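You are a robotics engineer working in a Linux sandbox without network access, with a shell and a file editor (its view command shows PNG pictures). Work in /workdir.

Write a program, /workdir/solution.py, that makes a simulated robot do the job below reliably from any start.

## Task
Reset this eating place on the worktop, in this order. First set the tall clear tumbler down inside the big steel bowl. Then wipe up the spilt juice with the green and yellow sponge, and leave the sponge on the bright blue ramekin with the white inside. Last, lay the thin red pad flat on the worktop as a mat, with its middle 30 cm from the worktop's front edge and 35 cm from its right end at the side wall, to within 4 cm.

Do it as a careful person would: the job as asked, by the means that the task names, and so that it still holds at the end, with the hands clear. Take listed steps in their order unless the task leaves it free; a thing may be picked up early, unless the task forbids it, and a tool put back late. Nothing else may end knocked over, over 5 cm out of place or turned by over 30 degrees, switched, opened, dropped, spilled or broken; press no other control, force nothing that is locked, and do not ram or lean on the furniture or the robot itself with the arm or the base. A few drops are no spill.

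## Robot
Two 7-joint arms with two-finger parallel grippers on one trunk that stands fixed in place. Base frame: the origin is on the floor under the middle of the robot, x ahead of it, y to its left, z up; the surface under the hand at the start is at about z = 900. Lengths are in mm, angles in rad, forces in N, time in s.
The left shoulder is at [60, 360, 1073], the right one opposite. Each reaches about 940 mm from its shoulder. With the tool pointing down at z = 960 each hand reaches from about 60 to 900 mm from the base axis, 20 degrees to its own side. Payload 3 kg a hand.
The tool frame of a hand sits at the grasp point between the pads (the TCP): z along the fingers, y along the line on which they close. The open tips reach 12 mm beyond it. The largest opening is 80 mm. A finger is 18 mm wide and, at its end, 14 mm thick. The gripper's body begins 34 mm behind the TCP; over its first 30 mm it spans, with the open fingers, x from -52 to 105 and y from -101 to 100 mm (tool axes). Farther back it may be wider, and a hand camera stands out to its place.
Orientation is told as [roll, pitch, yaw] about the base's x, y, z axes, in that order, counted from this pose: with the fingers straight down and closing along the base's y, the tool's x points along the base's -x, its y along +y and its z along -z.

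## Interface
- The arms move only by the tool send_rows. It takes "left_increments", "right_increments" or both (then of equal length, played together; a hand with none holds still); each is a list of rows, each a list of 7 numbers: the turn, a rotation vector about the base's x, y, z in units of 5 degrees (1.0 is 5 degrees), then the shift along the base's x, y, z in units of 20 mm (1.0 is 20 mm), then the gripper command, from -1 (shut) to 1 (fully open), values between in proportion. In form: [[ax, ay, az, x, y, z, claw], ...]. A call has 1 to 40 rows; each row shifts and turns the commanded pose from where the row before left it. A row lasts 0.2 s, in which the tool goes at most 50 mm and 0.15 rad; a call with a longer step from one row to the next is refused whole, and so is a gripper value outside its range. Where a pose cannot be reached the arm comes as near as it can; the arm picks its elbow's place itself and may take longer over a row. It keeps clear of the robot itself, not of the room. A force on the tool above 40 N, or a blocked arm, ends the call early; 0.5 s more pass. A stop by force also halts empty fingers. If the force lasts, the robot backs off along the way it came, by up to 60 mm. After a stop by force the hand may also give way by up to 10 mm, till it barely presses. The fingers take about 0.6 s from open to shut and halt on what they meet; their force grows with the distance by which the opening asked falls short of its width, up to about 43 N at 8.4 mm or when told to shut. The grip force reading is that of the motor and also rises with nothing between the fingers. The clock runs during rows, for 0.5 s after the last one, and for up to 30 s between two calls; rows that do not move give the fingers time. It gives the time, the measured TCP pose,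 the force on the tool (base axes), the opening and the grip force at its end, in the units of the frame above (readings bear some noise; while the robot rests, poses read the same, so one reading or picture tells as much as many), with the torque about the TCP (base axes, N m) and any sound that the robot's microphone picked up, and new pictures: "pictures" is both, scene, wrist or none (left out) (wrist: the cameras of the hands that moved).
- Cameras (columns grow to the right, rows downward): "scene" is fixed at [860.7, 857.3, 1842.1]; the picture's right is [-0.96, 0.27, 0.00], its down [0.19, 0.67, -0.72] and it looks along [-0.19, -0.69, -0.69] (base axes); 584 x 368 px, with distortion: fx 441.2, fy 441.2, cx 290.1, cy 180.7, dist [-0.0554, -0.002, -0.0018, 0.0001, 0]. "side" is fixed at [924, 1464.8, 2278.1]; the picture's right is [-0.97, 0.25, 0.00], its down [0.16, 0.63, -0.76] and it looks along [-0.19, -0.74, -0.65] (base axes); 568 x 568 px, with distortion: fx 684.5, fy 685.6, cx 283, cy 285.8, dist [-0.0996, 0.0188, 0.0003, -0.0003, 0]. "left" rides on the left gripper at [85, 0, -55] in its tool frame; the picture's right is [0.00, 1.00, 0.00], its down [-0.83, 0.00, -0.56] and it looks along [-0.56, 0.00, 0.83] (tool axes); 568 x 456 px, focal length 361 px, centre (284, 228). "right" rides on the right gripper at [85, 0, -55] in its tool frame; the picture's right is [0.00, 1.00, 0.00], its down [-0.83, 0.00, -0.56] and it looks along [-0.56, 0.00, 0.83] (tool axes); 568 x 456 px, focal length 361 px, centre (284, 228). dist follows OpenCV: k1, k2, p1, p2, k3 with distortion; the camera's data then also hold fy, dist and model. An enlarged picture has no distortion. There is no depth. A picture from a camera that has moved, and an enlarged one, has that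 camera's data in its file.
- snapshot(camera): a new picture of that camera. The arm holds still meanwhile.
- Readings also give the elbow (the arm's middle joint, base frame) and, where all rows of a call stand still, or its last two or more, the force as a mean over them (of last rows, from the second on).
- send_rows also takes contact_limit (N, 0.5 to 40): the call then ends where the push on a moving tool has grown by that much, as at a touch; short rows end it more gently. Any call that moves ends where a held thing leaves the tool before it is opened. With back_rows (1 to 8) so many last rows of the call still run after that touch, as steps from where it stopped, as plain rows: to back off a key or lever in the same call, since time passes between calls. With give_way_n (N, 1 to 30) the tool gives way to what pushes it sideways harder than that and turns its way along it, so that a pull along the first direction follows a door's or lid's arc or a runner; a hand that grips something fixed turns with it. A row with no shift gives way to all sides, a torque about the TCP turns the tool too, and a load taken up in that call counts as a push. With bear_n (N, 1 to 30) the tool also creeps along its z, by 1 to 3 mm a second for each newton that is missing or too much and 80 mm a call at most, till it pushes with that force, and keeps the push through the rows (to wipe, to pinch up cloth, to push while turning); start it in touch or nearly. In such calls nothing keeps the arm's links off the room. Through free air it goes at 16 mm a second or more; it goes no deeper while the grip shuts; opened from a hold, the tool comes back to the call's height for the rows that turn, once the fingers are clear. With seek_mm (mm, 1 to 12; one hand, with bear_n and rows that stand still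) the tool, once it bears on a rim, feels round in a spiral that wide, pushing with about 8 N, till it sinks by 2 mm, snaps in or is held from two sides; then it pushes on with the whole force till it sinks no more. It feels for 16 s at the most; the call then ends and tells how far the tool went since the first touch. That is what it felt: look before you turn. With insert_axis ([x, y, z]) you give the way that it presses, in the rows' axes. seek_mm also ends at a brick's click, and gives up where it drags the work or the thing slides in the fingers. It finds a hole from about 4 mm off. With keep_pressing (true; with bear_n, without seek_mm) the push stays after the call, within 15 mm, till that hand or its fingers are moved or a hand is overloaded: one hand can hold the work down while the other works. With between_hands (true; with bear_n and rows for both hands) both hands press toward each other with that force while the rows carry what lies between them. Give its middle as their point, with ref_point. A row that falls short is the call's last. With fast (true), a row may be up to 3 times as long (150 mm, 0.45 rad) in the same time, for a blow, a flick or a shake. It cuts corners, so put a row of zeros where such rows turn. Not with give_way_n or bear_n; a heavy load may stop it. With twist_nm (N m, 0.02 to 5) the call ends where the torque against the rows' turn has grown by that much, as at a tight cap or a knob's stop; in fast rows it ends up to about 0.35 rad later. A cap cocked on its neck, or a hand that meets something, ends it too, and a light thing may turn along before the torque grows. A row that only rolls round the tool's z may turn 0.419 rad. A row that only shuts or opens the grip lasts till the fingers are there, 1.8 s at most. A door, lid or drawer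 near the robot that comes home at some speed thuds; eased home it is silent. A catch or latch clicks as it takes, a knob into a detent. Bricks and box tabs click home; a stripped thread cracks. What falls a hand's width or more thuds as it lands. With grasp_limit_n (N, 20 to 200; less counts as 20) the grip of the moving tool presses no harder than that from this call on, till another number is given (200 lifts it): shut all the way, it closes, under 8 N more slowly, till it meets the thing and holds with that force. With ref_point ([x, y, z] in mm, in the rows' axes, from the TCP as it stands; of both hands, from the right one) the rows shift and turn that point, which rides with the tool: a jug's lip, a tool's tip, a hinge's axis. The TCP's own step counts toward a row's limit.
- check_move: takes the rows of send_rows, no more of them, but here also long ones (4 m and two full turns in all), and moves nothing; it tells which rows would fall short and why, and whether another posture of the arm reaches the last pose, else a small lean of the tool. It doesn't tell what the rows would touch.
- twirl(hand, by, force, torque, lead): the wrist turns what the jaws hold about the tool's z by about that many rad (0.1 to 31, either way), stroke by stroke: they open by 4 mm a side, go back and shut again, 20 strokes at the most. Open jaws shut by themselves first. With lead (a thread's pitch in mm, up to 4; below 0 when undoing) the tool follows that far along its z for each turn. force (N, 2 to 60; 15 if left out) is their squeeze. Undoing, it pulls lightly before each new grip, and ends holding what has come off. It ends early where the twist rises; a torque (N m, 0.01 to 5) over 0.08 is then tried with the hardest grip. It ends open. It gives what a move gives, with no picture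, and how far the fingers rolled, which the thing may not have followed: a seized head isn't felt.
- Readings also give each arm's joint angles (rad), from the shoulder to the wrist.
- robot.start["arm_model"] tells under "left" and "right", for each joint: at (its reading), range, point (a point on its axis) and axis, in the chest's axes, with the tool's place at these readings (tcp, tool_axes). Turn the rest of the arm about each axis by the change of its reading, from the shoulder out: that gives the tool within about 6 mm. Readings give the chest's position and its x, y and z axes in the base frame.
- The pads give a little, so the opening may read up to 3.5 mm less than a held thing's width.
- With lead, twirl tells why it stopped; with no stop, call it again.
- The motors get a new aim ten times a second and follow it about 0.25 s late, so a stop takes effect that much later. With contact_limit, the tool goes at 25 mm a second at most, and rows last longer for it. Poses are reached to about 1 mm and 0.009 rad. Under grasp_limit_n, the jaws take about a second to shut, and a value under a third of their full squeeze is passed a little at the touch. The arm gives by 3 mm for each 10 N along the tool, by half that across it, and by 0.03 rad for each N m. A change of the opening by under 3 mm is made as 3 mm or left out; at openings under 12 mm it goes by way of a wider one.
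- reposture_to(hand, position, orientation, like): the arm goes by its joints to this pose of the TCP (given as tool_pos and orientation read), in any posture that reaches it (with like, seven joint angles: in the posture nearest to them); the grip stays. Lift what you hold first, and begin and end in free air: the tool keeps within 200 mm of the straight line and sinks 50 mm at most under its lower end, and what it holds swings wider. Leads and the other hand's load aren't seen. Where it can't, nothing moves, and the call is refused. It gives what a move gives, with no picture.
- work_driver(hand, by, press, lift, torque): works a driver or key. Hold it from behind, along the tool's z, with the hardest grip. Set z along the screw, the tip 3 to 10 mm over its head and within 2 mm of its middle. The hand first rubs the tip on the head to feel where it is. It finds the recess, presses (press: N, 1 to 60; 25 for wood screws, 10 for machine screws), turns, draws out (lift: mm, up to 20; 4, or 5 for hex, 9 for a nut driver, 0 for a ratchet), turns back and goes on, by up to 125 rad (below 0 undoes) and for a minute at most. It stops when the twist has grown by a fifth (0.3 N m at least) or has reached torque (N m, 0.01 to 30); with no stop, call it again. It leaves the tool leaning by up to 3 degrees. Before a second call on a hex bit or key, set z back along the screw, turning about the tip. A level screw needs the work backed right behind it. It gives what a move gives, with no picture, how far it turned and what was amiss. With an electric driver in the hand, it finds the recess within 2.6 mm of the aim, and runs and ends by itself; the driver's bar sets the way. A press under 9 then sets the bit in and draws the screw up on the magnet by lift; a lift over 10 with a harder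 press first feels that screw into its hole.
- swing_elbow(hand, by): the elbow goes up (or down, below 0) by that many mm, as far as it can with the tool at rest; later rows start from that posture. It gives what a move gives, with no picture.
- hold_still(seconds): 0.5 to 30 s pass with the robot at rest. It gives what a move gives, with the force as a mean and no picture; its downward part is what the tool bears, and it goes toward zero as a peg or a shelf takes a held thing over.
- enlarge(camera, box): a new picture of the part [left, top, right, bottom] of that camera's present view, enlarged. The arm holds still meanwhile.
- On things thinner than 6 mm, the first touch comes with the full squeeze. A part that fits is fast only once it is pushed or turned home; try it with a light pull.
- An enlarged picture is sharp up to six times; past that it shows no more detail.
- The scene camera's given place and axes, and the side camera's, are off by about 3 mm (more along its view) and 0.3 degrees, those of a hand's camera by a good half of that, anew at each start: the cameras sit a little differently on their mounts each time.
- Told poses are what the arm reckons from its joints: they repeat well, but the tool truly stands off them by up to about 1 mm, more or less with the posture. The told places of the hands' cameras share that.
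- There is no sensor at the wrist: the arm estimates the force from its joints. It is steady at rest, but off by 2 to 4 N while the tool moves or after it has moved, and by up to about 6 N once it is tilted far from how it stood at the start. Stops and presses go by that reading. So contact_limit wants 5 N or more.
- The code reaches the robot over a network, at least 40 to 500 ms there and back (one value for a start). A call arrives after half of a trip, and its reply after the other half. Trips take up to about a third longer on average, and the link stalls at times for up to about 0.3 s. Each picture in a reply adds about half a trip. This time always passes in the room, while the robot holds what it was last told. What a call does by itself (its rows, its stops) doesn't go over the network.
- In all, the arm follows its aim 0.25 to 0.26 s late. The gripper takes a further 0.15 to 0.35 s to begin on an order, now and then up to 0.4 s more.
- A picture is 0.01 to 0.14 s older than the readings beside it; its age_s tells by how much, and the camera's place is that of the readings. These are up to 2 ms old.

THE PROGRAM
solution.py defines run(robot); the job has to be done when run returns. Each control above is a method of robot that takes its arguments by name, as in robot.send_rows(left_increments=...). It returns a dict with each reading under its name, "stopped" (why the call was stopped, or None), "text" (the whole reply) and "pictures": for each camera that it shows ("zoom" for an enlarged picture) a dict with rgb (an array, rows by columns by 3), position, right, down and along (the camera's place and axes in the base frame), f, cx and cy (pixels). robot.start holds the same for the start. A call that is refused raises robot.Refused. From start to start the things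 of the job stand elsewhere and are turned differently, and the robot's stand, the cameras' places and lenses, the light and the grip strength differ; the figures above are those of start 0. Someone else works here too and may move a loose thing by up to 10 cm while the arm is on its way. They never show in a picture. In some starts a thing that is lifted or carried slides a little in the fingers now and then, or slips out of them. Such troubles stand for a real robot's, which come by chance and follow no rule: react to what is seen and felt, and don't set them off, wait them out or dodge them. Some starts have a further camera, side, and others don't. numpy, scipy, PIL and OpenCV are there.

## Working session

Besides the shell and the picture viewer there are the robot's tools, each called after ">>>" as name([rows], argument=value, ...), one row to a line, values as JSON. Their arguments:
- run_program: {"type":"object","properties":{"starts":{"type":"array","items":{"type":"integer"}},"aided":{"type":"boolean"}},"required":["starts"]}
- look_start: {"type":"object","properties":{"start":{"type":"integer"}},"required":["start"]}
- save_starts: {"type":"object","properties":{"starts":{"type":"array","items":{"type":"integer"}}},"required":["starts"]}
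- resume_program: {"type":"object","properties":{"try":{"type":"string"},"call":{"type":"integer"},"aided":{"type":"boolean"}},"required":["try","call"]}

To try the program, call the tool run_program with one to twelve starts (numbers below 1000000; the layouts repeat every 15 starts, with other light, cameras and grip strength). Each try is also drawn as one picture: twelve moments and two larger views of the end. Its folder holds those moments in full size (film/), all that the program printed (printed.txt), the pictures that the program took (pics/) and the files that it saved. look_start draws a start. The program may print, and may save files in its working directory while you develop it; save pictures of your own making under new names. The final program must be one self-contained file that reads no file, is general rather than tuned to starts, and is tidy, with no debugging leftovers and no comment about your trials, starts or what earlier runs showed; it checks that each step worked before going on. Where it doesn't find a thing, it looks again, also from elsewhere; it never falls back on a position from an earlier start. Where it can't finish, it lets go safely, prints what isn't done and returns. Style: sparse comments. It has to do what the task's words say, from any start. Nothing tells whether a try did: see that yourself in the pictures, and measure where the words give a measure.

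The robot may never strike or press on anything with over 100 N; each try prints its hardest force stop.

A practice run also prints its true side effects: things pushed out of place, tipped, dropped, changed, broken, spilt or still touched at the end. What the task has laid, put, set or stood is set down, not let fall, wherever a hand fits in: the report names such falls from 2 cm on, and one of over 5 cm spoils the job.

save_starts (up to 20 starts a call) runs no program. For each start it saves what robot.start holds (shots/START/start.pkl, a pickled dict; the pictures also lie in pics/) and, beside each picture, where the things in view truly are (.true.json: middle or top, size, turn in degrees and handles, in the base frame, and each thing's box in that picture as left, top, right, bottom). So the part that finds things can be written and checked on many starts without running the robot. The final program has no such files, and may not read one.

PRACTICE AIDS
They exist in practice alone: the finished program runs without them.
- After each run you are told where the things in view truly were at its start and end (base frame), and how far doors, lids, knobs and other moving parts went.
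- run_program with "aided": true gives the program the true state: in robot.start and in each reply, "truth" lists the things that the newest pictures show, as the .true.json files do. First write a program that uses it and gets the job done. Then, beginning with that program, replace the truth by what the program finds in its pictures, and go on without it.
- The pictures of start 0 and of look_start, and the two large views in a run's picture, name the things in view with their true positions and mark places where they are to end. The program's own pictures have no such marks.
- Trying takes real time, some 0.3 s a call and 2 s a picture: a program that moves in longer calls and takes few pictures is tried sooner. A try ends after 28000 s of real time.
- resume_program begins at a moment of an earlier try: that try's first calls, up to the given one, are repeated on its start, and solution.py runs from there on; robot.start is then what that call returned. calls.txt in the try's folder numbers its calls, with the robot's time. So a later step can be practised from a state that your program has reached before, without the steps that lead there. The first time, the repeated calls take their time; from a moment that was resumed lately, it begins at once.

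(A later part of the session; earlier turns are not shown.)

```bash
cd /workdir && cat dev/p1_see.py; cat dev/z_log.py; cat dev/build.sh
```

```text
# ---------------------------------------------------------------- seeing

class View:
    """A picture with its camera. Colours are log ratios to green, counted from the worktop's colour."""

    def __init__(self, picture, white=None, hidden=()):
        self.place = np.array(picture["position"], float)
        self.axes = np.array([picture[k] for k in ("right", "down", "along")], float)
        self.focal = np.array([picture["f"], picture.get("fy", picture["f"])])
        self.centre = np.array([picture["cx"], picture["cy"]])
        rgb = np.ascontiguousarray(picture["rgb"])
        self.shape = rgb.shape[:2]
        if picture.get("dist") is not None:
            lens = np.diag([*self.focal, 1.0])
            lens[:2, 2] = self.centre
            rgb = cv2.undistort(rgb, lens, np.array(picture["dist"], float))
        log = np.log(cv2.GaussianBlur(rgb.astype(np.float32), (0, 0), 0.9) + 10)
        self.light = np.log(cv2.GaussianBlur(rgb.mean(2, dtype=np.float32), (0, 0), 0.9) + 25)
        colour = log[..., ::2] - log[..., 1:2]
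        if white is None:
            white = np.median(colour[self.light > np.median(self.light)], axis=0)
        self.white = white
        self.warm, self.cold = np.moveaxis(colour - white, 2, 0)
        self.free = np.ones(self.shape, np.float32)
        for solid in hidden:
            cv2.fillConvexPoly(self.free, cv2.convexHull(self.pixels(solid).round().astype(np.int32)), 0)
        self.free = cv2.erode(self.free, np.ones((11, 11)))

    def pixels(self, points):
        d = (points - self.place) @ self.axes.T
        return self.centre + self.focal * d[..., :2] / np.maximum(d[..., 2:], 1)

    def on_plane(self, pixels, z):
        ray = at_height((pixels - self.centre) / self.focal, 1.0) @ self.axes
        return self.place[:2] + ray[..., :2] * (z - self.place[2]) / np.minimum(ray[..., 2:], -0.01)

    def sample(self, image, pixels):
        flat = pixels.reshape(-1, pixels.shape[-2], 2).astype(np.float32)
        image = image.astype(np.float32, copy=False)
        parts = [cv2.remap(image, flat[i:i + 30000], None, cv2.INTER_LINEAR) for i in range(0, len(flat), 30000)]
        return np.concatenate(parts).reshape(pixels.shape[:-1] + image.shape[2:])

    def sees(self, points):
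        return self.sample(self.free, self.pixels(points)) > 0.99

    def blobs(self, mask, least=40):
        labels = ndimage.label(ndimage.binary_opening(mask) & (self.free > 0))[0]
        large = 1 + np.flatnonzero(np.bincount(labels.ravel())[1:] >= least)
        return sorted((np.argwhere(labels == k)[:, ::-1] for k in large), key=len, reverse=True)

    @cached_property
    def red(self):
        return (self.warm > 0.42) & (self.cold > -0.15)

    @cached_property
    def green(self):
        return (self.warm < -0.18) & (self.cold < 0.02)

    @cached_property
    def yellow(self):
        return (self.cold < -0.38) & (self.warm > -0.18)

    @cached_property
    def blue(self):
        return self.cold - self.warm > 0.45

    @cached_property
    def juice(self):
        return (self.warm > 0.1) & (self.warm < 0.35) & (self.cold < -0.12) & (self.cold > -0.45)

    @cached_property
    def edges(self):
        """The direction of the brightness slope as a doubled angle, so that faint edges count as strong ones do."""
        gx, gy = (cv2.Sobel(self.light, cv2.CV_32F, *order) for order in ((1, 0), (0, 1)))
        power = gx * gx + gy * gy
        field = np.dstack([gx * gx - gy * gy, 2 * gx * gy])
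        field *= (self.free / (power + 2 * np.median(power) + 1e-5))[..., None]
        return {blur: cv2.GaussianBlur(field, (0, 0), blur) for blur in (1.0, 2.0)}


def outline(view, xy, profile, count):
    """Points on the rim, foot and sides of round things standing at xy, and their directions."""
    (r0, _), (r1, height) = profile[0], profile[-1]
    angles = np.arange(count) * 360 / count
    ring = np.broadcast_to(unit(angles), (len(xy), count, 2))
    round_about = np.broadcast_to(at_height(unit(angles + 90), 0.0), (len(xy), count, 3))
    middle = xy[:, None]
    parts = {"rim": (at_height(middle + r1 * ring, TOP + height), round_about),
             "foot": (at_height(middle + r0 * ring, TOP + 2), round_about)}
    to_camera = view.place[:2] - xy
    cone = r0 + (r1 - r0) * (view.place[2] - TOP) / height
    spread = np.degrees(np.arccos(np.minimum(cone / np.maximum(length(to_camera), 1), 1)))
    out = unit(bearing(to_camera)[:, None] + spread[:, None] * np.resize([1, -1], count))
    up = np.linspace(0.1, 0.95, count)
    parts["side"] = (at_height(middle + (r0 + (r1 - r0) * up)[:, None] * out, TOP + height * up),
                     at_height((r1 - r0) / height * out, 1.0))
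    return parts, spread > 25


def edge_match(view, blur, points, directions):
    pixels = view.pixels(points)
    along = view.pixels(points + directions) - pixels
    du, dv = np.moveaxis(along / np.maximum(length(along), 1e-6)[..., None], -1, 0)
    seen = view.sample(view.edges[blur], pixels)
    return seen[..., 0] * (dv * dv - du * du) - seen[..., 1] * 2 * du * dv


def search(score, low, high, step, keep=6):
    """The best place in a box by score(places, blur), coarse to fine, and its score."""
    places = grid(low, high, step)
    coarse = score(places.reshape(-1, 2), 2.0).reshape(places.shape[:2])
    peaks = coarse == ndimage.maximum_filter(coarse, 7)
    best, best_score = None, -np.inf
    for xy in places[peaks][np.argsort(-coarse[peaks])[:keep]]:
        for span, fine in ((1.5 * step, step / 4), (step / 3, step / 12)):
            near = grid(xy - span, xy + span, fine).reshape(-1, 2)
            scores = score(near, 1.0)
            xy = near[scores.argmax()]
        if scores.max() > best_score:
            best, best_score = xy, scores.max()
    return best, best_score


def mean_seen(view, points, values, least=0.5):
    """The mean over the points in view, marked down where fewer than the least part of them are."""
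    seen = view.sees(points)
    return (values * seen).sum(1) / np.maximum(seen.sum(1), least * seen.shape[1])


def find_tumbler(view, worktop):
    solid = (np.hypot(view.warm, view.cold) > 0.3) * view.free

    def score(xy, blur):
        parts, has_sides = outline(view, xy, TUMBLER, int(72 / blur))
        match = {name: mean_seen(view, part[0], edge_match(view, blur, *part), 0.7) for name, part in parts.items()}
        side = np.where(has_sides, match["side"], match["rim"])
        coloured = view.sample(solid, view.pixels(parts["foot"][0])).mean(1)
        each = np.array([match["rim"], match["foot"], side])
        return (each.mean(0) + each.min(0)) / 2 - coloured / 2

    xy, best = search(score, worktop.place(20, 40), worktop.place(620, 620), 4.0)
    return xy if best > 0.33 else None


def glass_ring(view, bowl):
    """How clearly a tumbler's rim shows, from close above, as a pale ring in the bowl's smooth shading."""
    radius, height = TUMBLER[-1]
    ring = unit(np.arange(0, 360, 5))
    places = grid(bowl - 24, bowl + 24, 1.0).reshape(-1, 1, 2)
    rings = (at_height(places + (radius + out) * ring, TOP + BOWL_FLOOR + height) for out in (-1.5, 2, 5.5))
    rim, near, far = (view.sample(view.light, view.pixels(points)) for points in rings)
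    return np.median(rim - near - np.abs(near - far), axis=1).max()


def fit_bowl(view):
    steel = ((view.cold > 0.04) & (np.abs(view.warm) < 0.15)) * view.free
    radius, height = BOWL[-1]
    angles = np.arange(0, 360, 5)

    def score(xy, blur):
        rim, inside = (at_height(xy[:, None] + r * unit(angles), TOP + height - 2) for r in (radius - 1, radius - 20))
        match = mean_seen(view, rim, edge_match(view, blur, rim, at_height(unit(angles + 90), 0.0)))
        return match * (0.5 + 0.5 * mean_seen(view, inside, view.sample(steel, view.pixels(inside))))

    return search(score, [380, -200], [860, 460], 4.0)


def find_bowl(view):
    xy, score = fit_bowl(view)
    return xy if score > 0.5 else None


def fit_ramekin(view):
    """The ramekin, by its rim, the blue outside that faces the camera and the pale mouth."""
    radius, height = RAMEKIN[-1]
    blue = view.blue * view.free

    def score(xy, blur):
        soft = cv2.GaussianBlur(blue, (0, 0), 2 * blur)
        to_camera = bearing(view.place[:2] - xy)[:, None]
        out = unit(to_camera + np.tile(np.linspace(-55, 55, 12), 4))
        wall = at_height(xy[:, None] + (radius - 1) * out, TOP + np.repeat([8, 18, 28, 38], 12))
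        ring = unit(np.arange(0, 360, 10))
        mouth = at_height(xy[:, None] + (radius - 9) * ring, TOP + height)
        apron = at_height(xy[:, None] + (radius + 6) * out[:, :12], TOP)
        wall, mouth, apron = (view.sample(soft, view.pixels(p)).mean(1) for p in (wall, mouth, apron))
        rim = outline(view, xy, RAMEKIN, 48)[0]["rim"]
        return (wall - mouth - apron + mean_seen(view, rim[0], edge_match(view, blur, *rim), 0.6)) / 2

    found = []
    for blob in view.blobs(view.blue)[:3]:
        guess = np.median(view.on_plane(blob, TOP + height / 2), axis=0)
        found.append(search(score, guess - 70, guess + 70, 4.0, keep=2))
    return max(found, key=lambda f: f[1], default=(None, 0.0))


def find_ramekin(view):
    xy, score = fit_ramekin(view)
    return xy if score > 0.38 else None


def find_clutter(view, near):
    """Points of the yellow utensils that reach up to the ramekin's rim."""
    by_sponge = ndimage.binary_dilation(view.green, iterations=3)
    blobs = view.blobs(view.yellow & (view.cold < -0.6))
    blobs = [blob for blob in blobs if not by_sponge[blob[:, 1], blob[:, 0]].any()]
    points = view.on_plane(np.concatenate([np.empty((0, 2)), *blobs]), CLUTTER_TOP)
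    return 4 * np.round(points[length(points - near) < 180] / 4)


def fit_rectangle(view, blob, z):
    points = view.on_plane(blob, z).astype(np.float32)
    middle, size, yaw = cv2.minAreaRect(points)
    if size[0] < size[1]:
        size, yaw = size[::-1], yaw + 90
    return np.array(middle), yaw, np.array(size)


def find_pad(view):
    for blob in view.blobs(view.red, 200):
        xy, yaw, size = fit_rectangle(view, blob, TOP + PAD[2] - 2)
        pad = Slab(xy, yaw, PAD)
        if np.abs(size - PAD[:2]).max() < 14 and view.sees(at_height(pad.corners(), TOP + PAD[2])).sum() >= 3:
            return pad
    return None


def wet_map(view, low, high):
    """A grid of places on the worktop, and which of them have the juice's colour."""
    places = grid(low, high, 2.0)
    fringe = ndimage.binary_dilation(view.red | view.green | view.blue | (view.cold < -0.6), iterations=5)
    wet = view.sample(view.juice * view.free * ~fringe, view.pixels(at_height(places, TOP))) > 0.5
    return places, ndimage.binary_opening(wet, np.ones((2, 2)))


def find_spill(view, worktop):
    places, wet = wet_map(view, worktop.place(10, 10), worktop.place(520, 680))
    labels = ndimage.label(wet)[0]
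    largest = labels == 1 + np.bincount(labels.ravel(), minlength=2)[1:].argmax()
    with_margin = at_height(places[ndimage.binary_dilation(largest, iterations=3)], TOP)
    return places[largest] if largest.sum() > 150 and view.sees(with_margin).all() else None


def find_line(view, inward, offsets, span, contrast):
    """The innermost strong line on the worktop, as its normal's bearing and its offset along that normal."""
    angles = inward + np.arange(-6, 6.1, 0.5)
    scores = []
    for angle in angles:
        points = at_height(offsets[:, None, None] * unit(angle) + span[:, None] * unit(angle + 90), TOP)
        seen = ndimage.minimum_filter1d(view.sees(points), 17, axis=0, mode="constant")
        strength = np.tanh(contrast(view.sample(view.light, view.pixels(points))))
        scores.append((strength * seen).sum(1) / np.maximum(seen.sum(1), len(span) / 2))
    scores = np.array(scores)
    best = scores.max(0)
    lines = np.flatnonzero((best == ndimage.maximum_filter1d(best, 25)) & (best > max(0.5, 0.75 * best.max())))
    return (angles[scores[:, lines[-1]].argmax()], offsets[lines[-1]]) if len(lines) else None


def find_worktop(view):
    def step(light):
        return (np.roll(light, -2, 0) - np.roll(light, 2, 0)) / 0.25

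    def crease(light):
        return (np.minimum(np.roll(light, -8, 0), np.roll(light, 8, 0)) - light) / 0.1

    front = find_line(view, 0, np.arange(250, 700, 2.0), np.arange(-480, 0, 6.0), step)
    wall = front and find_line(view, 90, np.arange(-850, -400, 2.0), -front[1] - np.arange(20, 420, 6.0), crease)
    return wall and Worktop(unit(np.array([front[0], wall[0]])), np.array([front[1], wall[1]]))


def find_sponge(view, ramekin):
    """The sponge by its upper layer, green or yellow, on the ramekin or on the worktop."""
    for (mask, thick), foot in product(((view.green, 6), (view.yellow, 26)), (RIM, TOP)):
        for blob in view.blobs(mask, 150):
            z = foot + SPONGE[2] - thick / 2
            xy, yaw, size = fit_rectangle(view, blob, z)
            sponge = Slab(xy, yaw, SPONGE, foot)
            sides = thick * np.abs(sponge.local(view.place)) / (view.place[2] - z)
            borne = foot == TOP or ramekin is not None and length(xy - ramekin) < 40
            if borne and np.abs(size - sides - SPONGE[:2] - 2).max() < 6:
                return sponge
    return None


# ---- development logging
import pickle, time as _time
np.set_printoptions(suppress=True, precision=1, linewidth=220)
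NAMES = {"tumbler": "cut glass tumbler", "bowl": "steel mixing bowl", "ramekin": "ramekin", "sponge": "sponge", "pad": "scouring pad"}
LOG = open("log.txt", "w", buffering=1)
def log(*a): print(*a, file=LOG)
class Spy:
    def __init__(self, robot):
        self.robot, self.start, self.Refused = robot, robot.start, robot.Refused
        self.truth, self.n, self.k, self.t, self.elbow = {}, 0, 0, 0, 0
        self.take(robot.start)
    def take(self, r):
        self.t = r.get("t", self.t)
        if "right_elbow" in r: self.elbow = min(self.elbow, r["right_elbow"][1])
        for t in r.get("truth") or []:
            old = self.truth.get(t["name"])
            if old and t["name"] != "egg" and "centre" in t and length(np.array(t["centre"]) - old["centre"]) > 3:
                log("      truth moved", t["name"], old["centre"], "->", t["centre"], "tilt", t.get("tilt"))
            self.truth[t["name"]] = t
        return r
    def send_rows(self, **k):
        self.n += 1
        side = "left" if "left_increments" in k else "right"
        r = self.robot.send_rows(**k)
        opts = {a: b for a, b in k.items() if a not in ("pictures", side + "_increments")}
        log(f"{self.n:3d} t={r['t']} {side[0]} rows {len(k[side + '_increments'])}", opts, r[side + "_tool_pos"], np.degrees(r[side + "_orientation"]).round(), "F", r[side + "_force"], "w", r[side + "_gripper_width"], "gf", r[side + "_finger_force"], "el", r[side + "_elbow"], "q3", r[side + "_joint angles"][2], (r["stopped"] or "")[:110], r.get("sound", ""))
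        return self.take(r)
    def check_move(self, **k):
        self.n += 1
        r = self.robot.check_move(**k)
        log(f"{self.n:3d} check", len(list(k.values())[0]), r["text"][:200].replace("\n", " "))
        return r
    def hold_still(self, **k):
        self.n += 1
        r = self.robot.hold_still(**k)
        log(f"{self.n:3d} still F", r["right_force"], "M", r["right_moment"], "w", r["right_gripper_width"], "gf", r["right_finger_force"])
        return self.take(r)
    def reposture_to(self, **k):
        self.n += 1
        try: r = self.robot.reposture_to(**k)
        except self.Refused as e: log(f"{self.n:3d} REFUSED reposture", e); raise
        log(f"{self.n:3d} t={r['t']} repo", k["hand"], r[k["hand"] + "_tool_pos"], "el", r[k["hand"] + "_elbow"], "q3", r[k["hand"] + "_joint angles"][2], r["stopped"] or "")
        return self.take(r)
    def snapshot(self, camera):
        self.n += 1
        r = self.take(self.robot.snapshot(camera=camera))
        self.picture = r["pictures"][camera]
        if camera == "scene":
            name = f"v{self.k:02d}s"; cv2.imwrite(name + ".png", self.picture["rgb"][..., ::-1])
            pickle.dump(dict({a: b for a, b in self.picture.items() if a != "rgb"}, truth=dict(self.truth), pose={"right": np.zeros(6)}), open(name + ".pkl", "wb"))
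        return r
_view = Arm.view
def _spy_view(self, load=None):
    v = _view(self, load); s = self.robot; s.k += 1
    name = f"v{s.k:02d}" + ("l" if self.side == "left" else "")
    cv2.imwrite(name + ".png", s.picture["rgb"][..., ::-1])
    pickle.dump(dict({a: b for a, b in s.picture.items() if a != "rgb"}, truth=dict(s.truth), pose={self.side: self.pose}, width=self.width, white=self.white, load=load), open(name + ".pkl", "wb"))
    log(f"{s.n:3d} picture", name)
    return v
Arm.view = _spy_view
_look = Job.look
def _spy_look(self, *also):
    t0 = _time.process_time(); found = _look(self, *also); T = self.arm.robot.truth; out = []
    for n in found:
        xy = None if n == "worktop" else middle_of(self.known[n])
        out.append(n + (str(xy - T[NAMES[n]]["centre"][:2]) if n in NAMES and NAMES[n] in T else "@" + str(xy if xy is not None else self.known[n].offsets)))
    log("      look", also, " ".join(out), f"{_time.process_time() - t0:.1f}s")
    return found
Job.look = _spy_look
_choose = Job.choose
def _spy_choose(self, options, ignore=()):
    t0 = _time.process_time(); o = _choose(self, options, ignore)
    log("      choose", len(options), o and (round(o.cost, 1), o.poses[-1], o.opening, o.hold and o.hold[1:], "gap", round(self.clearance(o, ignore), 1)), f"{_time.process_time() - t0:.1f}s")
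    return o
Job.choose = _spy_choose
_left = Job.juice_left
def _spy_left(self):
    w = _left(self); log("      juice", len(w), w.mean(0) if len(w) else ""); return w
Job.juice_left = _spy_left
_stands = glass_ring
def glass_ring(view, bowl):
    s = _stands(view, bowl); log("      stands in", s); return s
_confirm = Job.confirm
def _spy_confirm(self, name, find):
    def f(view):
        xy, s = (fit_bowl if name == "bowl" else fit_ramekin)(view); log("      confirm", name, None if xy is None else xy - self.known[name], round(s, 2)); return find(view)
    return _confirm(self, name, f)
Job.confirm = _spy_confirm
_attempt = Job.attempt
def _spy_attempt(self, name, step, refused):
    def logged():
        log("==", name)
        try: step()
        except (Setback, refused) as e: log("!!", e); raise
    return _attempt(self, name, logged, refused)
Job.attempt = _spy_attempt
_run = run
def run(robot):
    spy = Spy(robot); _run(spy); log("elbow min y", spy.elbow)
#!/bin/sh
cd /workdir
cat dev/p[0-9]_*.py > solution.py
[ "$1" = log ] && cat dev/z_log.py >> solution.py
python3 -c "import ast;ast.parse(open('solution.py').read())" && wc -l solution.py
```

>>> run_program(starts=[200,201,202,203,204,205,206,207,208,209,210,211])

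```text
start 200: the program ran to its end; ended at 205 s after 131 calls; force stops 0; side effects: none; picture: runs/029_start200/film.png
truly, at the start (base frame, mm): cut glass tumbler middle [733.0, -303.0, 959.0], turned -119.0 degrees; steel mixing bowl middle [530.0, 120.0, 953.0], turned -90.0 degrees; sponge middle [588.0, -81.0, 916.0]; ramekin middle [717.0, -77.0, 923.0], turned 18.0 degrees; scouring pad middle [507.0, -387.0, 905.0], turned -12.0 degrees; right end of the worktop top [965.0, -370.0, 900.0], turned -90.0 degrees; oil bottle cap middle [820.0, 235.0, 1113.0], turned -80.0 degrees
truly, at the end (base frame, mm): cut glass tumbler middle [528.0, 118.0, 962.0], turned -77.0 degrees; steel mixing bowl middle [530.0, 120.0, 953.0], turned -90.0 degrees; sponge middle [718.0, -77.0, 962.0]; ramekin middle [717.0, -77.0, 923.0], turned 18.0 degrees; scouring pad middle [694.0, -244.0, 905.0], turned -12.0 degrees; right end of the worktop top [965.0, -370.0, 900.0], turned -90.0 degrees
truly, parts that move: dial turns from 0 (shut) to 355 (open) degrees: 0 at the start, 0 to 0 on the way, 0 at the end; kitchen scale tare button slides from 0 (shut) to 2 (open) mm: -0 at the start, -0 to -0 on the way, -0 at the end
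All done.

start 201: the program ran to its end; ended at 200 s after 124 calls; force stops 0; side effects: none; picture: runs/029_start201/film.png
truly, at the start (base frame, mm): cut glass tumbler middle [705.0, -389.0, 959.0], turned -168.0 degrees; steel mixing bowl middle [530.0, 120.0, 953.0], turned -90.0 degrees; sponge middle [603.0, -92.0, 916.0]; ramekin middle [766.0, -111.0, 923.0], turned -170.0 degrees; scouring pad middle [536.0, -400.0, 905.0], turned -2.0 degrees; right end of the worktop top [965.0, -370.0, 900.0], turned -90.0 degrees; oil bottle cap middle [820.0, 235.0, 1113.0], turned -80.0 degrees; yellow egg separator middle [720.0, 88.0, 944.0], turned -115.0 degrees; clean floral bowl middle [730.0, 110.0, 928.0], turned -90.0 degrees; salt pot middle [700.0, 235.0, 920.0], turned -90.0 degrees
truly, at the end (base frame, mm): cut glass tumbler middle [531.0, 120.0, 962.0], turned -120.0 degrees; steel mixing bowl middle [530.0, 120.0, 953.0], turned -90.0 degrees; sponge middle [767.0, -107.0, 962.0]; ramekin middle [766.0, -111.0, 923.0], turned -170.0 degrees; scouring pad middle [700.0, -242.0, 905.0], turned -2.0 degrees; right end of the worktop top [965.0, -370.0, 900.0], turned -90.0 degrees
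truly, parts that move: dial turns from 0 (shut) to 355 (open) degrees: 0 at the start, 0 to 0 on the way, 0 at the end; kitchen scale tare button slides from 0 (shut) to 2 (open) mm: -0 at the start, -0 to -0 on the way, -0 at the end
All done.

start 202: the program ran to its end; ended at 218 s after 144 calls; force stops 0; side effects: none; picture: runs/029_start202/film.png
truly, at the start (base frame, mm): cut glass tumbler middle [826.0, -238.0, 959.0], turned 76.0 degrees; steel mixing bowl middle [580.0, 170.0, 953.0], turned -90.0 degrees; sponge middle [541.0, -8.0, 916.0]; ramekin middle [849.0, -34.0, 923.0], turned -88.0 degrees; scouring pad middle [520.0, -264.0, 905.0], turned 66.0 degrees; right end of the worktop top [1015.0, -320.0, 900.0], turned -90.0 degrees; oil bottle cap middle [870.0, 285.0, 1113.0], turned -80.0 degrees; yellow egg separator middle [770.0, 138.0, 944.0], turned -115.0 degrees; clean floral bowl middle [780.0, 160.0, 928.0], turned -90.0 degrees; salt pot middle [750.0, 285.0, 920.0], turned -90.0 degrees; oil bottle middle [870.0, 285.0, 1009.0], turned -80.0 degrees; lemon juice jug middle [765.0, 395.0, 940.0], turned 110.0 degrees
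truly, at the end (base frame, mm): cut glass tumbler middle [576.0, 165.0, 962.0], turned 113.0 degrees; steel mixing bowl middle [580.0, 170.0, 953.0], turned -90.0 degrees; sponge middle [852.0, -32.0, 962.0]; ramekin middle [849.0, -34.0, 923.0], turned -88.0 degrees; scouring pad middle [739.0, -200.0, 905.0], turned 66.0 degrees; right end of the worktop top [1015.0, -320.0, 900.0], turned -90.0 degrees
truly, parts that move: dial turns from 0 (shut) to 355 (open) degrees: 0 at the start, 0 to 0 on the way, 0 at the end; kitchen scale tare button slides from 0 (shut) to 2 (open) mm: -0 at the start, -0 to -0 on the way, -0 at the end
All done.

start 203: the program ran to its end; ended at 244 s after 135 calls; force stops 0; side effects: none; picture: runs/029_start203/film.png
truly, at the start (base frame, mm): cut glass tumbler middle [811.0, -203.0, 959.0], turned -128.0 degrees; steel mixing bowl middle [530.0, 170.0, 953.0], turned -90.0 degrees; sponge middle [535.0, 6.0, 916.0]; ramekin middle [700.0, 20.0, 923.0], turned -90.0 degrees; scouring pad middle [484.0, -248.0, 905.0], turned 3.0 degrees; right end of the worktop top [965.0, -320.0, 900.0], turned -90.0 degrees; oil bottle cap middle [820.0, 285.0, 1113.0], turned -80.0 degrees; yellow egg separator middle [720.0, 138.0, 944.0], turned -115.0 degrees; oil bottle middle [820.0, 285.0, 1009.0], turned -80.0 degrees; clean floral bowl middle [730.0, 160.0, 928.0], turned -90.0 degrees; salt pot middle [700.0, 285.0, 920.0], turned -90.0 degrees; lemon juice jug middle [715.0, 395.0, 940.0], turned 110.0 degrees; kitchen scale tare button middle [884.0, 135.0, 919.0], slid to -0.0 (shut 0.0, open 2.0)
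truly, at the end (base frame, mm): cut glass tumbler middle [531.0, 165.0, 962.0], turned -92.0 degrees; steel mixing bowl middle [530.0, 170.0, 953.0], turned -90.0 degrees; sponge middle [699.0, 16.0, 962.0]; ramekin middle [700.0, 20.0, 923.0], turned -90.0 degrees; scouring pad middle [698.0, -196.0, 905.0], turned 3.0 degrees; right end of the worktop top [965.0, -320.0, 900.0], turned -90.0 degrees
truly, parts that move: kitchen scale tare button slides from 0 (shut) to 2 (open) mm: -0 at the start, -0 to -0 on the way, -0 at the end; dial turns from 0 (shut) to 355 (open) degrees: 0 at the start, 0 to 0 on the way, 0 at the end
All done.

start 204: the program ran to its end; ended at 217 s after 124 calls; force stops 0; side effects: none; picture: runs/029_start204/film.png
truly, at the start (base frame, mm): cut glass tumbler middle [803.0, -354.0, 959.0], turned 80.0 degrees; steel mixing bowl middle [503.0, 247.0, 953.0], turned 164.0 degrees; sponge middle [455.0, -89.0, 916.0]; ramekin middle [700.0, -30.0, 923.0], turned -90.0 degrees; scouring pad middle [467.0, -474.0, 905.0], turned -49.0 degrees; right end of the worktop top [965.0, -370.0, 900.0], turned -90.0 degrees; oil bottle cap middle [820.0, 235.0, 1113.0], turned -80.0 degrees; yellow egg separator middle [720.0, 88.0, 944.0], turned -115.0 degrees; clean floral bowl middle [730.0, 110.0, 928.0], turned -90.0 degrees; salt pot middle [700.0, 235.0, 920.0], turned -90.0 degrees; oil bottle middle [820.0, 235.0, 1009.0], turned -80.0 degrees; lemon juice jug middle [715.0, 345.0, 940.0], turned 110.0 degrees
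truly, at the end (base frame, mm): cut glass tumbler middle [500.0, 244.0, 962.0], turned 133.0 degrees; steel mixing bowl middle [503.0, 247.0, 953.0], turned 164.0 degrees; sponge middle [701.0, -34.0, 962.0]; ramekin middle [700.0, -30.0, 923.0], turned -90.0 degrees; scouring pad middle [695.0, -253.0, 905.0], turned -49.0 degrees; right end of the worktop top [965.0, -370.0, 900.0], turned -90.0 degrees
truly, parts that move: dial turns from 0 (shut) to 355 (open) degrees: 0 at the start, 0 to 0 on the way, 0 at the end; kitchen scale tare button slides from 0 (shut) to 2 (open) mm: -0 at the start, -0 to -0 on the way, -0 at the end
All done.

start 205: the program ran to its end; ended at 234 s after 121 calls; force stops 0; side effects: none; picture: runs/029_start205/film.png
truly, at the start (base frame, mm): cut glass tumbler middle [778.0, -183.0, 959.0], turned -123.0 degrees; steel mixing bowl middle [562.0, 175.0, 953.0], turned -90.0 degrees; sponge middle [571.0, -15.0, 916.0]; ramekin middle [750.0, 20.0, 923.0], turned -90.0 degrees; scouring pad middle [555.0, -437.0, 905.0], turned -32.0 degrees; right end of the worktop top [1015.0, -320.0, 900.0], turned -90.0 degrees; yellow egg separator middle [770.0, 138.0, 944.0], turned -115.0 degrees; oil bottle cap middle [870.0, 285.0, 1113.0], turned -80.0 degrees; clean floral bowl middle [780.0, 160.0, 928.0], turned -90.0 degrees; salt pot middle [750.0, 285.0, 920.0], turned -90.0 degrees
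truly, at the end (base frame, mm): cut glass tumbler middle [559.0, 171.0, 962.0], turned -90.0 degrees; steel mixing bowl middle [562.0, 175.0, 953.0], turned -90.0 degrees; sponge middle [750.0, 15.0, 962.0]; ramekin middle [750.0, 20.0, 923.0], turned -90.0 degrees; scouring pad middle [752.0, -199.0, 905.0], turned -32.0 degrees; right end of the worktop top [1015.0, -320.0, 900.0], turned -90.0 degrees
truly, parts that move: dial turns from 0 (shut) to 355 (open) degrees: 0 at the start, 0 to 0 on the way, 0 at the end; kitchen scale tare button slides from 0 (shut) to 2 (open) mm: -0 at the start, -0 to -0 on the way, -0 at the end
All done.

start 206: the program ran to its end; ended at 201 s after 119 calls; force stops 0; side effects: none; picture: runs/029_start206/film.png
truly, at the start (base frame, mm): cut glass tumbler middle [889.0, -309.0, 959.0], turned -7.0 degrees; steel mixing bowl middle [615.0, 205.0, 953.0], turned 83.0 degrees; sponge middle [553.0, -23.0, 916.0]; ramekin middle [801.0, -28.0, 923.0], turned -127.0 degrees; scouring pad middle [641.0, -410.0, 905.0], turned -43.0 degrees; right end of the worktop top [1065.0, -320.0, 900.0], turned -90.0 degrees
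truly, at the end (base frame, mm): cut glass tumbler middle [611.0, 204.0, 962.0], turned 35.0 degrees; steel mixing bowl middle [615.0, 205.0, 953.0], turned 83.0 degrees; sponge middle [803.0, -27.0, 962.0]; ramekin middle [801.0, -28.0, 923.0], turned -127.0 degrees; scouring pad middle [795.0, -203.0, 905.0], turned -44.0 degrees; right end of the worktop top [1065.0, -320.0, 900.0], turned -90.0 degrees
truly, parts that move: dial turns from 0 (shut) to 355 (open) degrees: 0 at the start, 0 to 0 on the way, 0 at the end; kitchen scale tare button slides from 0 (shut) to 2 (open) mm: -0 at the start, -0 to -0 on the way, -0 at the end
All done.

start 207: the program ran to its end; ended at 208 s after 123 calls; force stops 0; side effects: none; picture: runs/029_start207/film.png
truly, at the start (base frame, mm): cut glass tumbler middle [796.0, -183.0, 959.0], turned 41.0 degrees; steel mixing bowl middle [492.0, 163.0, 953.0], turned 10.0 degrees; sponge middle [497.0, -56.0, 916.0]; ramekin middle [700.0, 20.0, 923.0], turned -90.0 degrees; scouring pad middle [512.0, -352.0, 905.0], turned -26.0 degrees; right end of the worktop top [965.0, -320.0, 900.0], turned -90.0 degrees; yellow egg separator middle [720.0, 138.0, 944.0], turned -115.0 degrees; oil bottle cap middle [820.0, 285.0, 1113.0], turned -80.0 degrees; clean floral bowl middle [730.0, 160.0, 928.0], turned -90.0 degrees; salt pot middle [700.0, 285.0, 920.0], turned -90.0 degrees
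truly, at the end (base frame, mm): cut glass tumbler middle [492.0, 162.0, 962.0], turned 78.0 degrees; steel mixing bowl middle [492.0, 163.0, 953.0], turned 10.0 degrees; sponge middle [702.0, 14.0, 962.0]; ramekin middle [700.0, 20.0, 923.0], turned -90.0 degrees; scouring pad middle [701.0, -191.0, 905.0], turned -26.0 degrees; right end of the worktop top [965.0, -320.0, 900.0], turned -90.0 degrees
truly, parts that move: dial turns from 0 (shut) to 355 (open) degrees: 0 at the start, 0 to 0 on the way, 0 at the end; kitchen scale tare button slides from 0 (shut) to 2 (open) mm: -0 at the start, -0 to -0 on the way, -0 at the end
All done.

start 208: the program ran to its end; ended at 228 s after 150 calls; force stops 0; side effects: none; picture: runs/029_start208/film.png
truly, at the start (base frame, mm): cut glass tumbler middle [871.0, -304.0, 959.0], turned 154.0 degrees; steel mixing bowl middle [593.0, 193.0, 953.0], turned -8.0 degrees; sponge middle [590.0, -37.0, 916.0]; ramekin middle [925.0, -25.0, 923.0], turned 177.0 degrees; scouring pad middle [601.0, -296.0, 905.0], turned -3.0 degrees; right end of the worktop top [1065.0, -320.0, 900.0], turned -90.0 degrees; yellow egg separator middle [820.0, 138.0, 944.0], turned -115.0 degrees; salt pot middle [800.0, 285.0, 920.0], turned -90.0 degrees; oil bottle cap middle [920.0, 285.0, 1113.0], turned -80.0 degrees
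truly, at the end (base frame, mm): cut glass tumbler middle [592.0, 190.0, 962.0], turned -166.0 degrees; steel mixing bowl middle [593.0, 193.0, 953.0], turned -8.0 degrees; sponge middle [926.0, -25.0, 962.0]; ramekin middle [925.0, -25.0, 923.0], turned 177.0 degrees; scouring pad middle [797.0, -194.0, 905.0], turned -2.0 degrees; right end of the worktop top [1065.0, -320.0, 900.0], turned -90.0 degrees
truly, parts that move: dial turns from 0 (shut) to 355 (open) degrees: 0 at the start, 0 to 0 on the way, 0 at the end; kitchen scale tare button slides from 0 (shut) to 2 (open) mm: -0 at the start, -0 to -0 on the way, -0 at the end
All done.

start 209: the program ran to its end; ended at 182 s after 123 calls; force stops 0; side effects: none; picture: runs/029_start209/film.png
truly, at the start (base frame, mm): cut glass tumbler middle [959.0, -193.0, 959.0], turned -116.0 degrees; steel mixing bowl middle [598.0, 156.0, 953.0], turned 4.0 degrees; sponge middle [587.0, -32.0, 916.0]; ramekin middle [791.0, -42.0, 923.0], turned 90.0 degrees; scouring pad middle [816.0, -328.0, 905.0], turned 12.0 degrees; right end of the worktop top [1065.0, -320.0, 900.0], turned -90.0 degrees; yellow egg separator middle [820.0, 138.0, 944.0], turned -115.0 degrees; oil bottle cap middle [920.0, 285.0, 1113.0], turned -80.0 degrees
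truly, at the end (base frame, mm): cut glass tumbler middle [597.0, 154.0, 962.0], turned -83.0 degrees; steel mixing bowl middle [598.0, 156.0, 953.0], turned 4.0 degrees; sponge middle [791.0, -41.0, 962.0]; ramekin middle [791.0, -42.0, 923.0], turned 90.0 degrees; scouring pad middle [802.0, -197.0, 905.0], turned 13.0 degrees; right end of the worktop top [1065.0, -320.0, 900.0], turned -90.0 degrees
truly, parts that move: dial turns from 0 (shut) to 355 (open) degrees: 0 at the start, 0 to 0 on the way, 0 at the end; kitchen scale tare button slides from 0 (shut) to 2 (open) mm: -0 at the start, -0 to -0 on the way, -0 at the end
All done.

start 210: the program ran to its end; ended at 199 s after 132 calls; force stops 0; side effects: none; picture: runs/029_start210/film.png
truly, at the start (base frame, mm): cut glass tumbler middle [756.0, -277.0, 959.0], turned 153.0 degrees; steel mixing bowl middle [508.0, 276.0, 953.0], turned -77.0 degrees; sponge middle [571.0, 74.0, 916.0]; ramekin middle [700.0, 20.0, 923.0], turned -90.0 degrees; scouring pad middle [537.0, -334.0, 905.0], turned 161.0 degrees; right end of the worktop top [965.0, -320.0, 900.0], turned -90.0 degrees; oil bottle cap middle [820.0, 285.0, 1113.0], turned -80.0 degrees; yellow egg separator middle [720.0, 138.0, 944.0], turned -115.0 degrees; clean floral bowl middle [730.0, 160.0, 928.0], turned -90.0 degrees; salt pot middle [700.0, 285.0, 920.0], turned -90.0 degrees
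truly, at the end (base frame, mm): cut glass tumbler middle [507.0, 277.0, 962.0], turned -159.0 degrees; steel mixing bowl middle [508.0, 276.0, 953.0], turned -77.0 degrees; sponge middle [698.0, 15.0, 962.0]; ramekin middle [700.0, 20.0, 923.0], turned -90.0 degrees; scouring pad middle [698.0, -199.0, 905.0], turned 161.0 degrees; right end of the worktop top [965.0, -320.0, 900.0], turned -90.0 degrees
truly, parts that move: dial turns from 0 (shut) to 355 (open) degrees: 0 at the start, 0 to 0 on the way, 0 at the end; kitchen scale tare button slides from 0 (shut) to 2 (open) mm: -0 at the start, -0 to -0 on the way, -0 at the end
All done.

start 211: the program ran to its end; ended at 179 s after 119 calls; force stops 0; side effects: none; picture: runs/029_start211/film.png
truly, at the start (base frame, mm): cut glass tumbler middle [729.0, -216.0, 959.0], turned -50.0 degrees; steel mixing bowl middle [530.0, 170.0, 953.0], turned -90.0 degrees; sponge middle [577.0, -6.0, 916.0]; ramekin middle [700.0, 20.0, 923.0], turned -90.0 degrees; scouring pad middle [460.0, -332.0, 905.0], turned 54.0 degrees; right end of the worktop top [965.0, -320.0, 900.0], turned -90.0 degrees; oil bottle cap middle [820.0, 285.0, 1113.0], turned -80.0 degrees; yellow egg separator middle [720.0, 138.0, 944.0], turned -115.0 degrees; clean floral bowl middle [730.0, 160.0, 928.0], turned -90.0 degrees; salt pot middle [700.0, 285.0, 920.0], turned -90.0 degrees
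truly, at the end (base frame, mm): cut glass tumbler middle [529.0, 167.0, 962.0], turned -14.0 degrees; steel mixing bowl middle [530.0, 170.0, 953.0], turned -90.0 degrees; sponge middle [700.0, 14.0, 962.0]; ramekin middle [700.0, 20.0, 923.0], turned -90.0 degrees; scouring pad middle [700.0, -193.0, 905.0], turned 54.0 degrees; right end of the worktop top [965.0, -320.0, 900.0], turned -90.0 degrees
truly, parts that move: dial turns from 0 (shut) to 355 (open) degrees: 0 at the start, 0 to 0 on the way, 0 at the end; kitchen scale tare button slides from 0 (shut) to 2 (open) mm: -0 at the start, -0 to -0 on the way, -0 at the end
All done.
```

View /workdir/runs/029_start204/film.png

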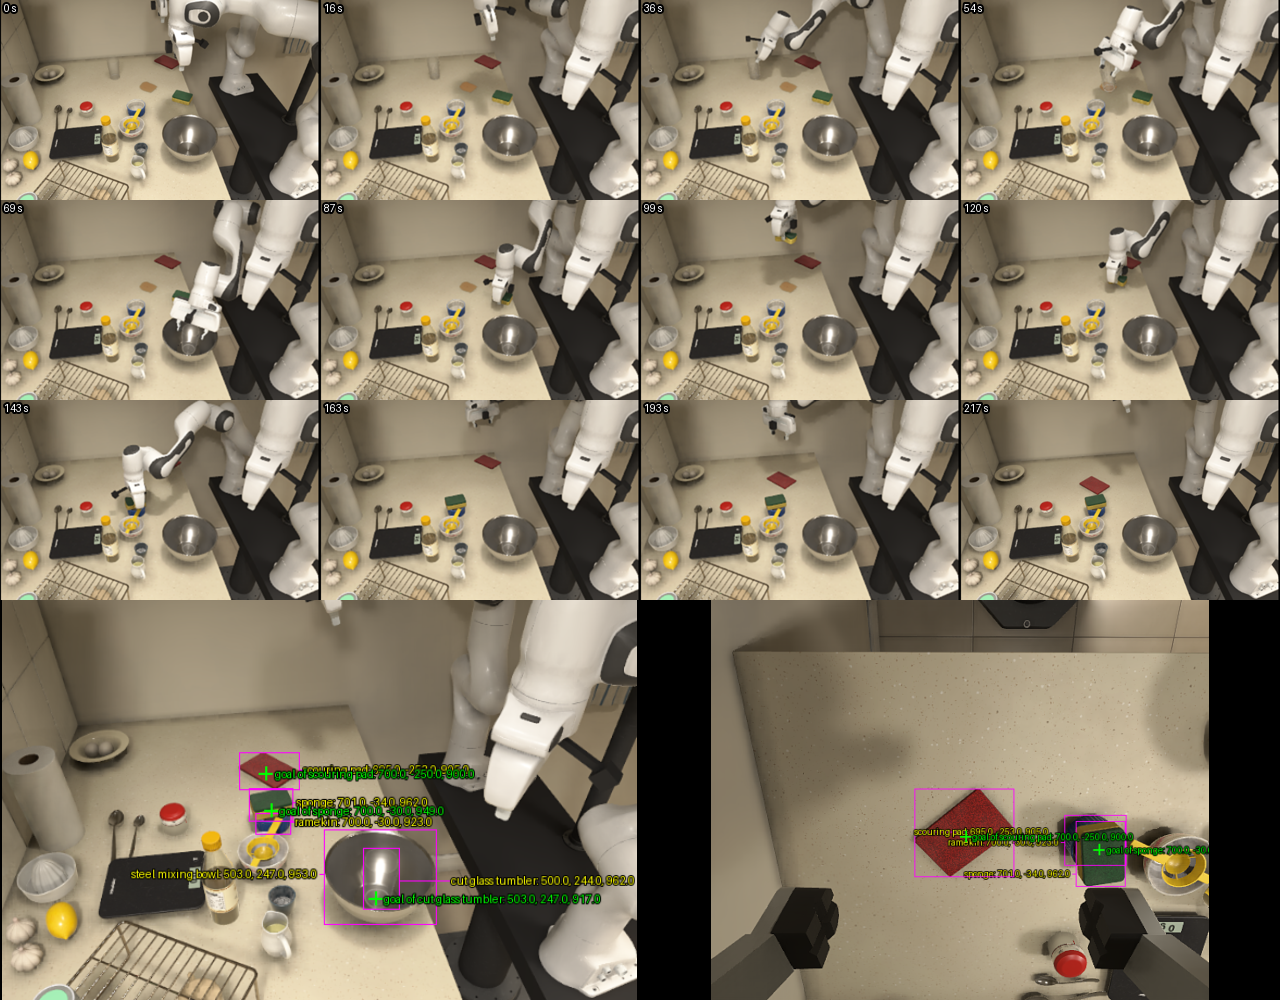

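```bash
cd /workdir && cp solution.py dev/solution_v029.py && ls runs/029_start204 runs/029_start204/film runs/029_start204/pics | head -70; cat runs/029_start20*/printed.txt; ls runs/026_start158 runs/026_start160 | head -80
```

```text
runs/029_start204:
calls.txt
film
film.png
pics
printed.txt
solution.py

runs/029_start204/film:
00_0s.png
01_16s.png
02_36s.png
03_54s.png
04_69s.png
05_87s.png
06_99s.png
07_120s.png
08_143s.png
09_163s.png
10_193s.png
11_217s.png

runs/029_start204/pics:
000_left.json
000_left.png
000_right.json
000_right.png
000_scene.json
000_scene.png
000_side.json
000_side.png
007_right.json
007_right.png
008_right.json
008_right.png
013_right.json
013_right.png
017_right.json
017_right.png
024_right.json
024_right.png
028_right.json
028_right.png
045_right.json
045_right.png
047_left.json
047_left.png
048_scene.json
048_scene.png
055_right.json
055_right.png
059_right.json
059_right.png
065_right.json
065_right.png
077_right.json
077_right.png
095_right.json
095_right.png
099_right.json
099_right.png
105_right.json
105_right.png
109_left.json
109_left.png
111_scene.json
111_scene.png
116_right.json
116_right.png
121_right.json
All done.
All done.
All done.
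All done.
All done.
All done.
All done.
All done.
All done.
All done.
runs/026_start158:
calls.txt
film
film.png
log.txt
pics
printed.txt
solution.py
v01.pkl
v01.png
v02.pkl
v02.png
v03.pkl
v03.png
v04.pkl
v04.png
v05.pkl
v05.png
v06.pkl
v06.png
v07.pkl
v07.png
v08.pkl
v08.png
v09.pkl
v09.png
v10.pkl
v10.png
v11.pkl
v11.png
v12.pkl
v12.png
v13.pkl
v13.png
v14.pkl
v14.png
v15.pkl
v15.png
v16.pkl
v16.png
v17.pkl
v17.png
v18.pkl
v18.png
v19.pkl
v19.png
v20.pkl
v20.png
v21.pkl
v21.png
v22.pkl
v22.png
v23.pkl
v23.png
v24.pkl
v24.png
v25.pkl
v25.png
v26.pkl
v26.png
v27.pkl
v27.png
v28.pkl
v28.png
v29.pkl
v29.png
v30.pkl
v30.png
v31.pkl
v31.png
v32.pkl
v32.png
v33.pkl
v33.png
v34.pkl
v34.png
v35.pkl
v35.png
v36.pkl
v36.png
```

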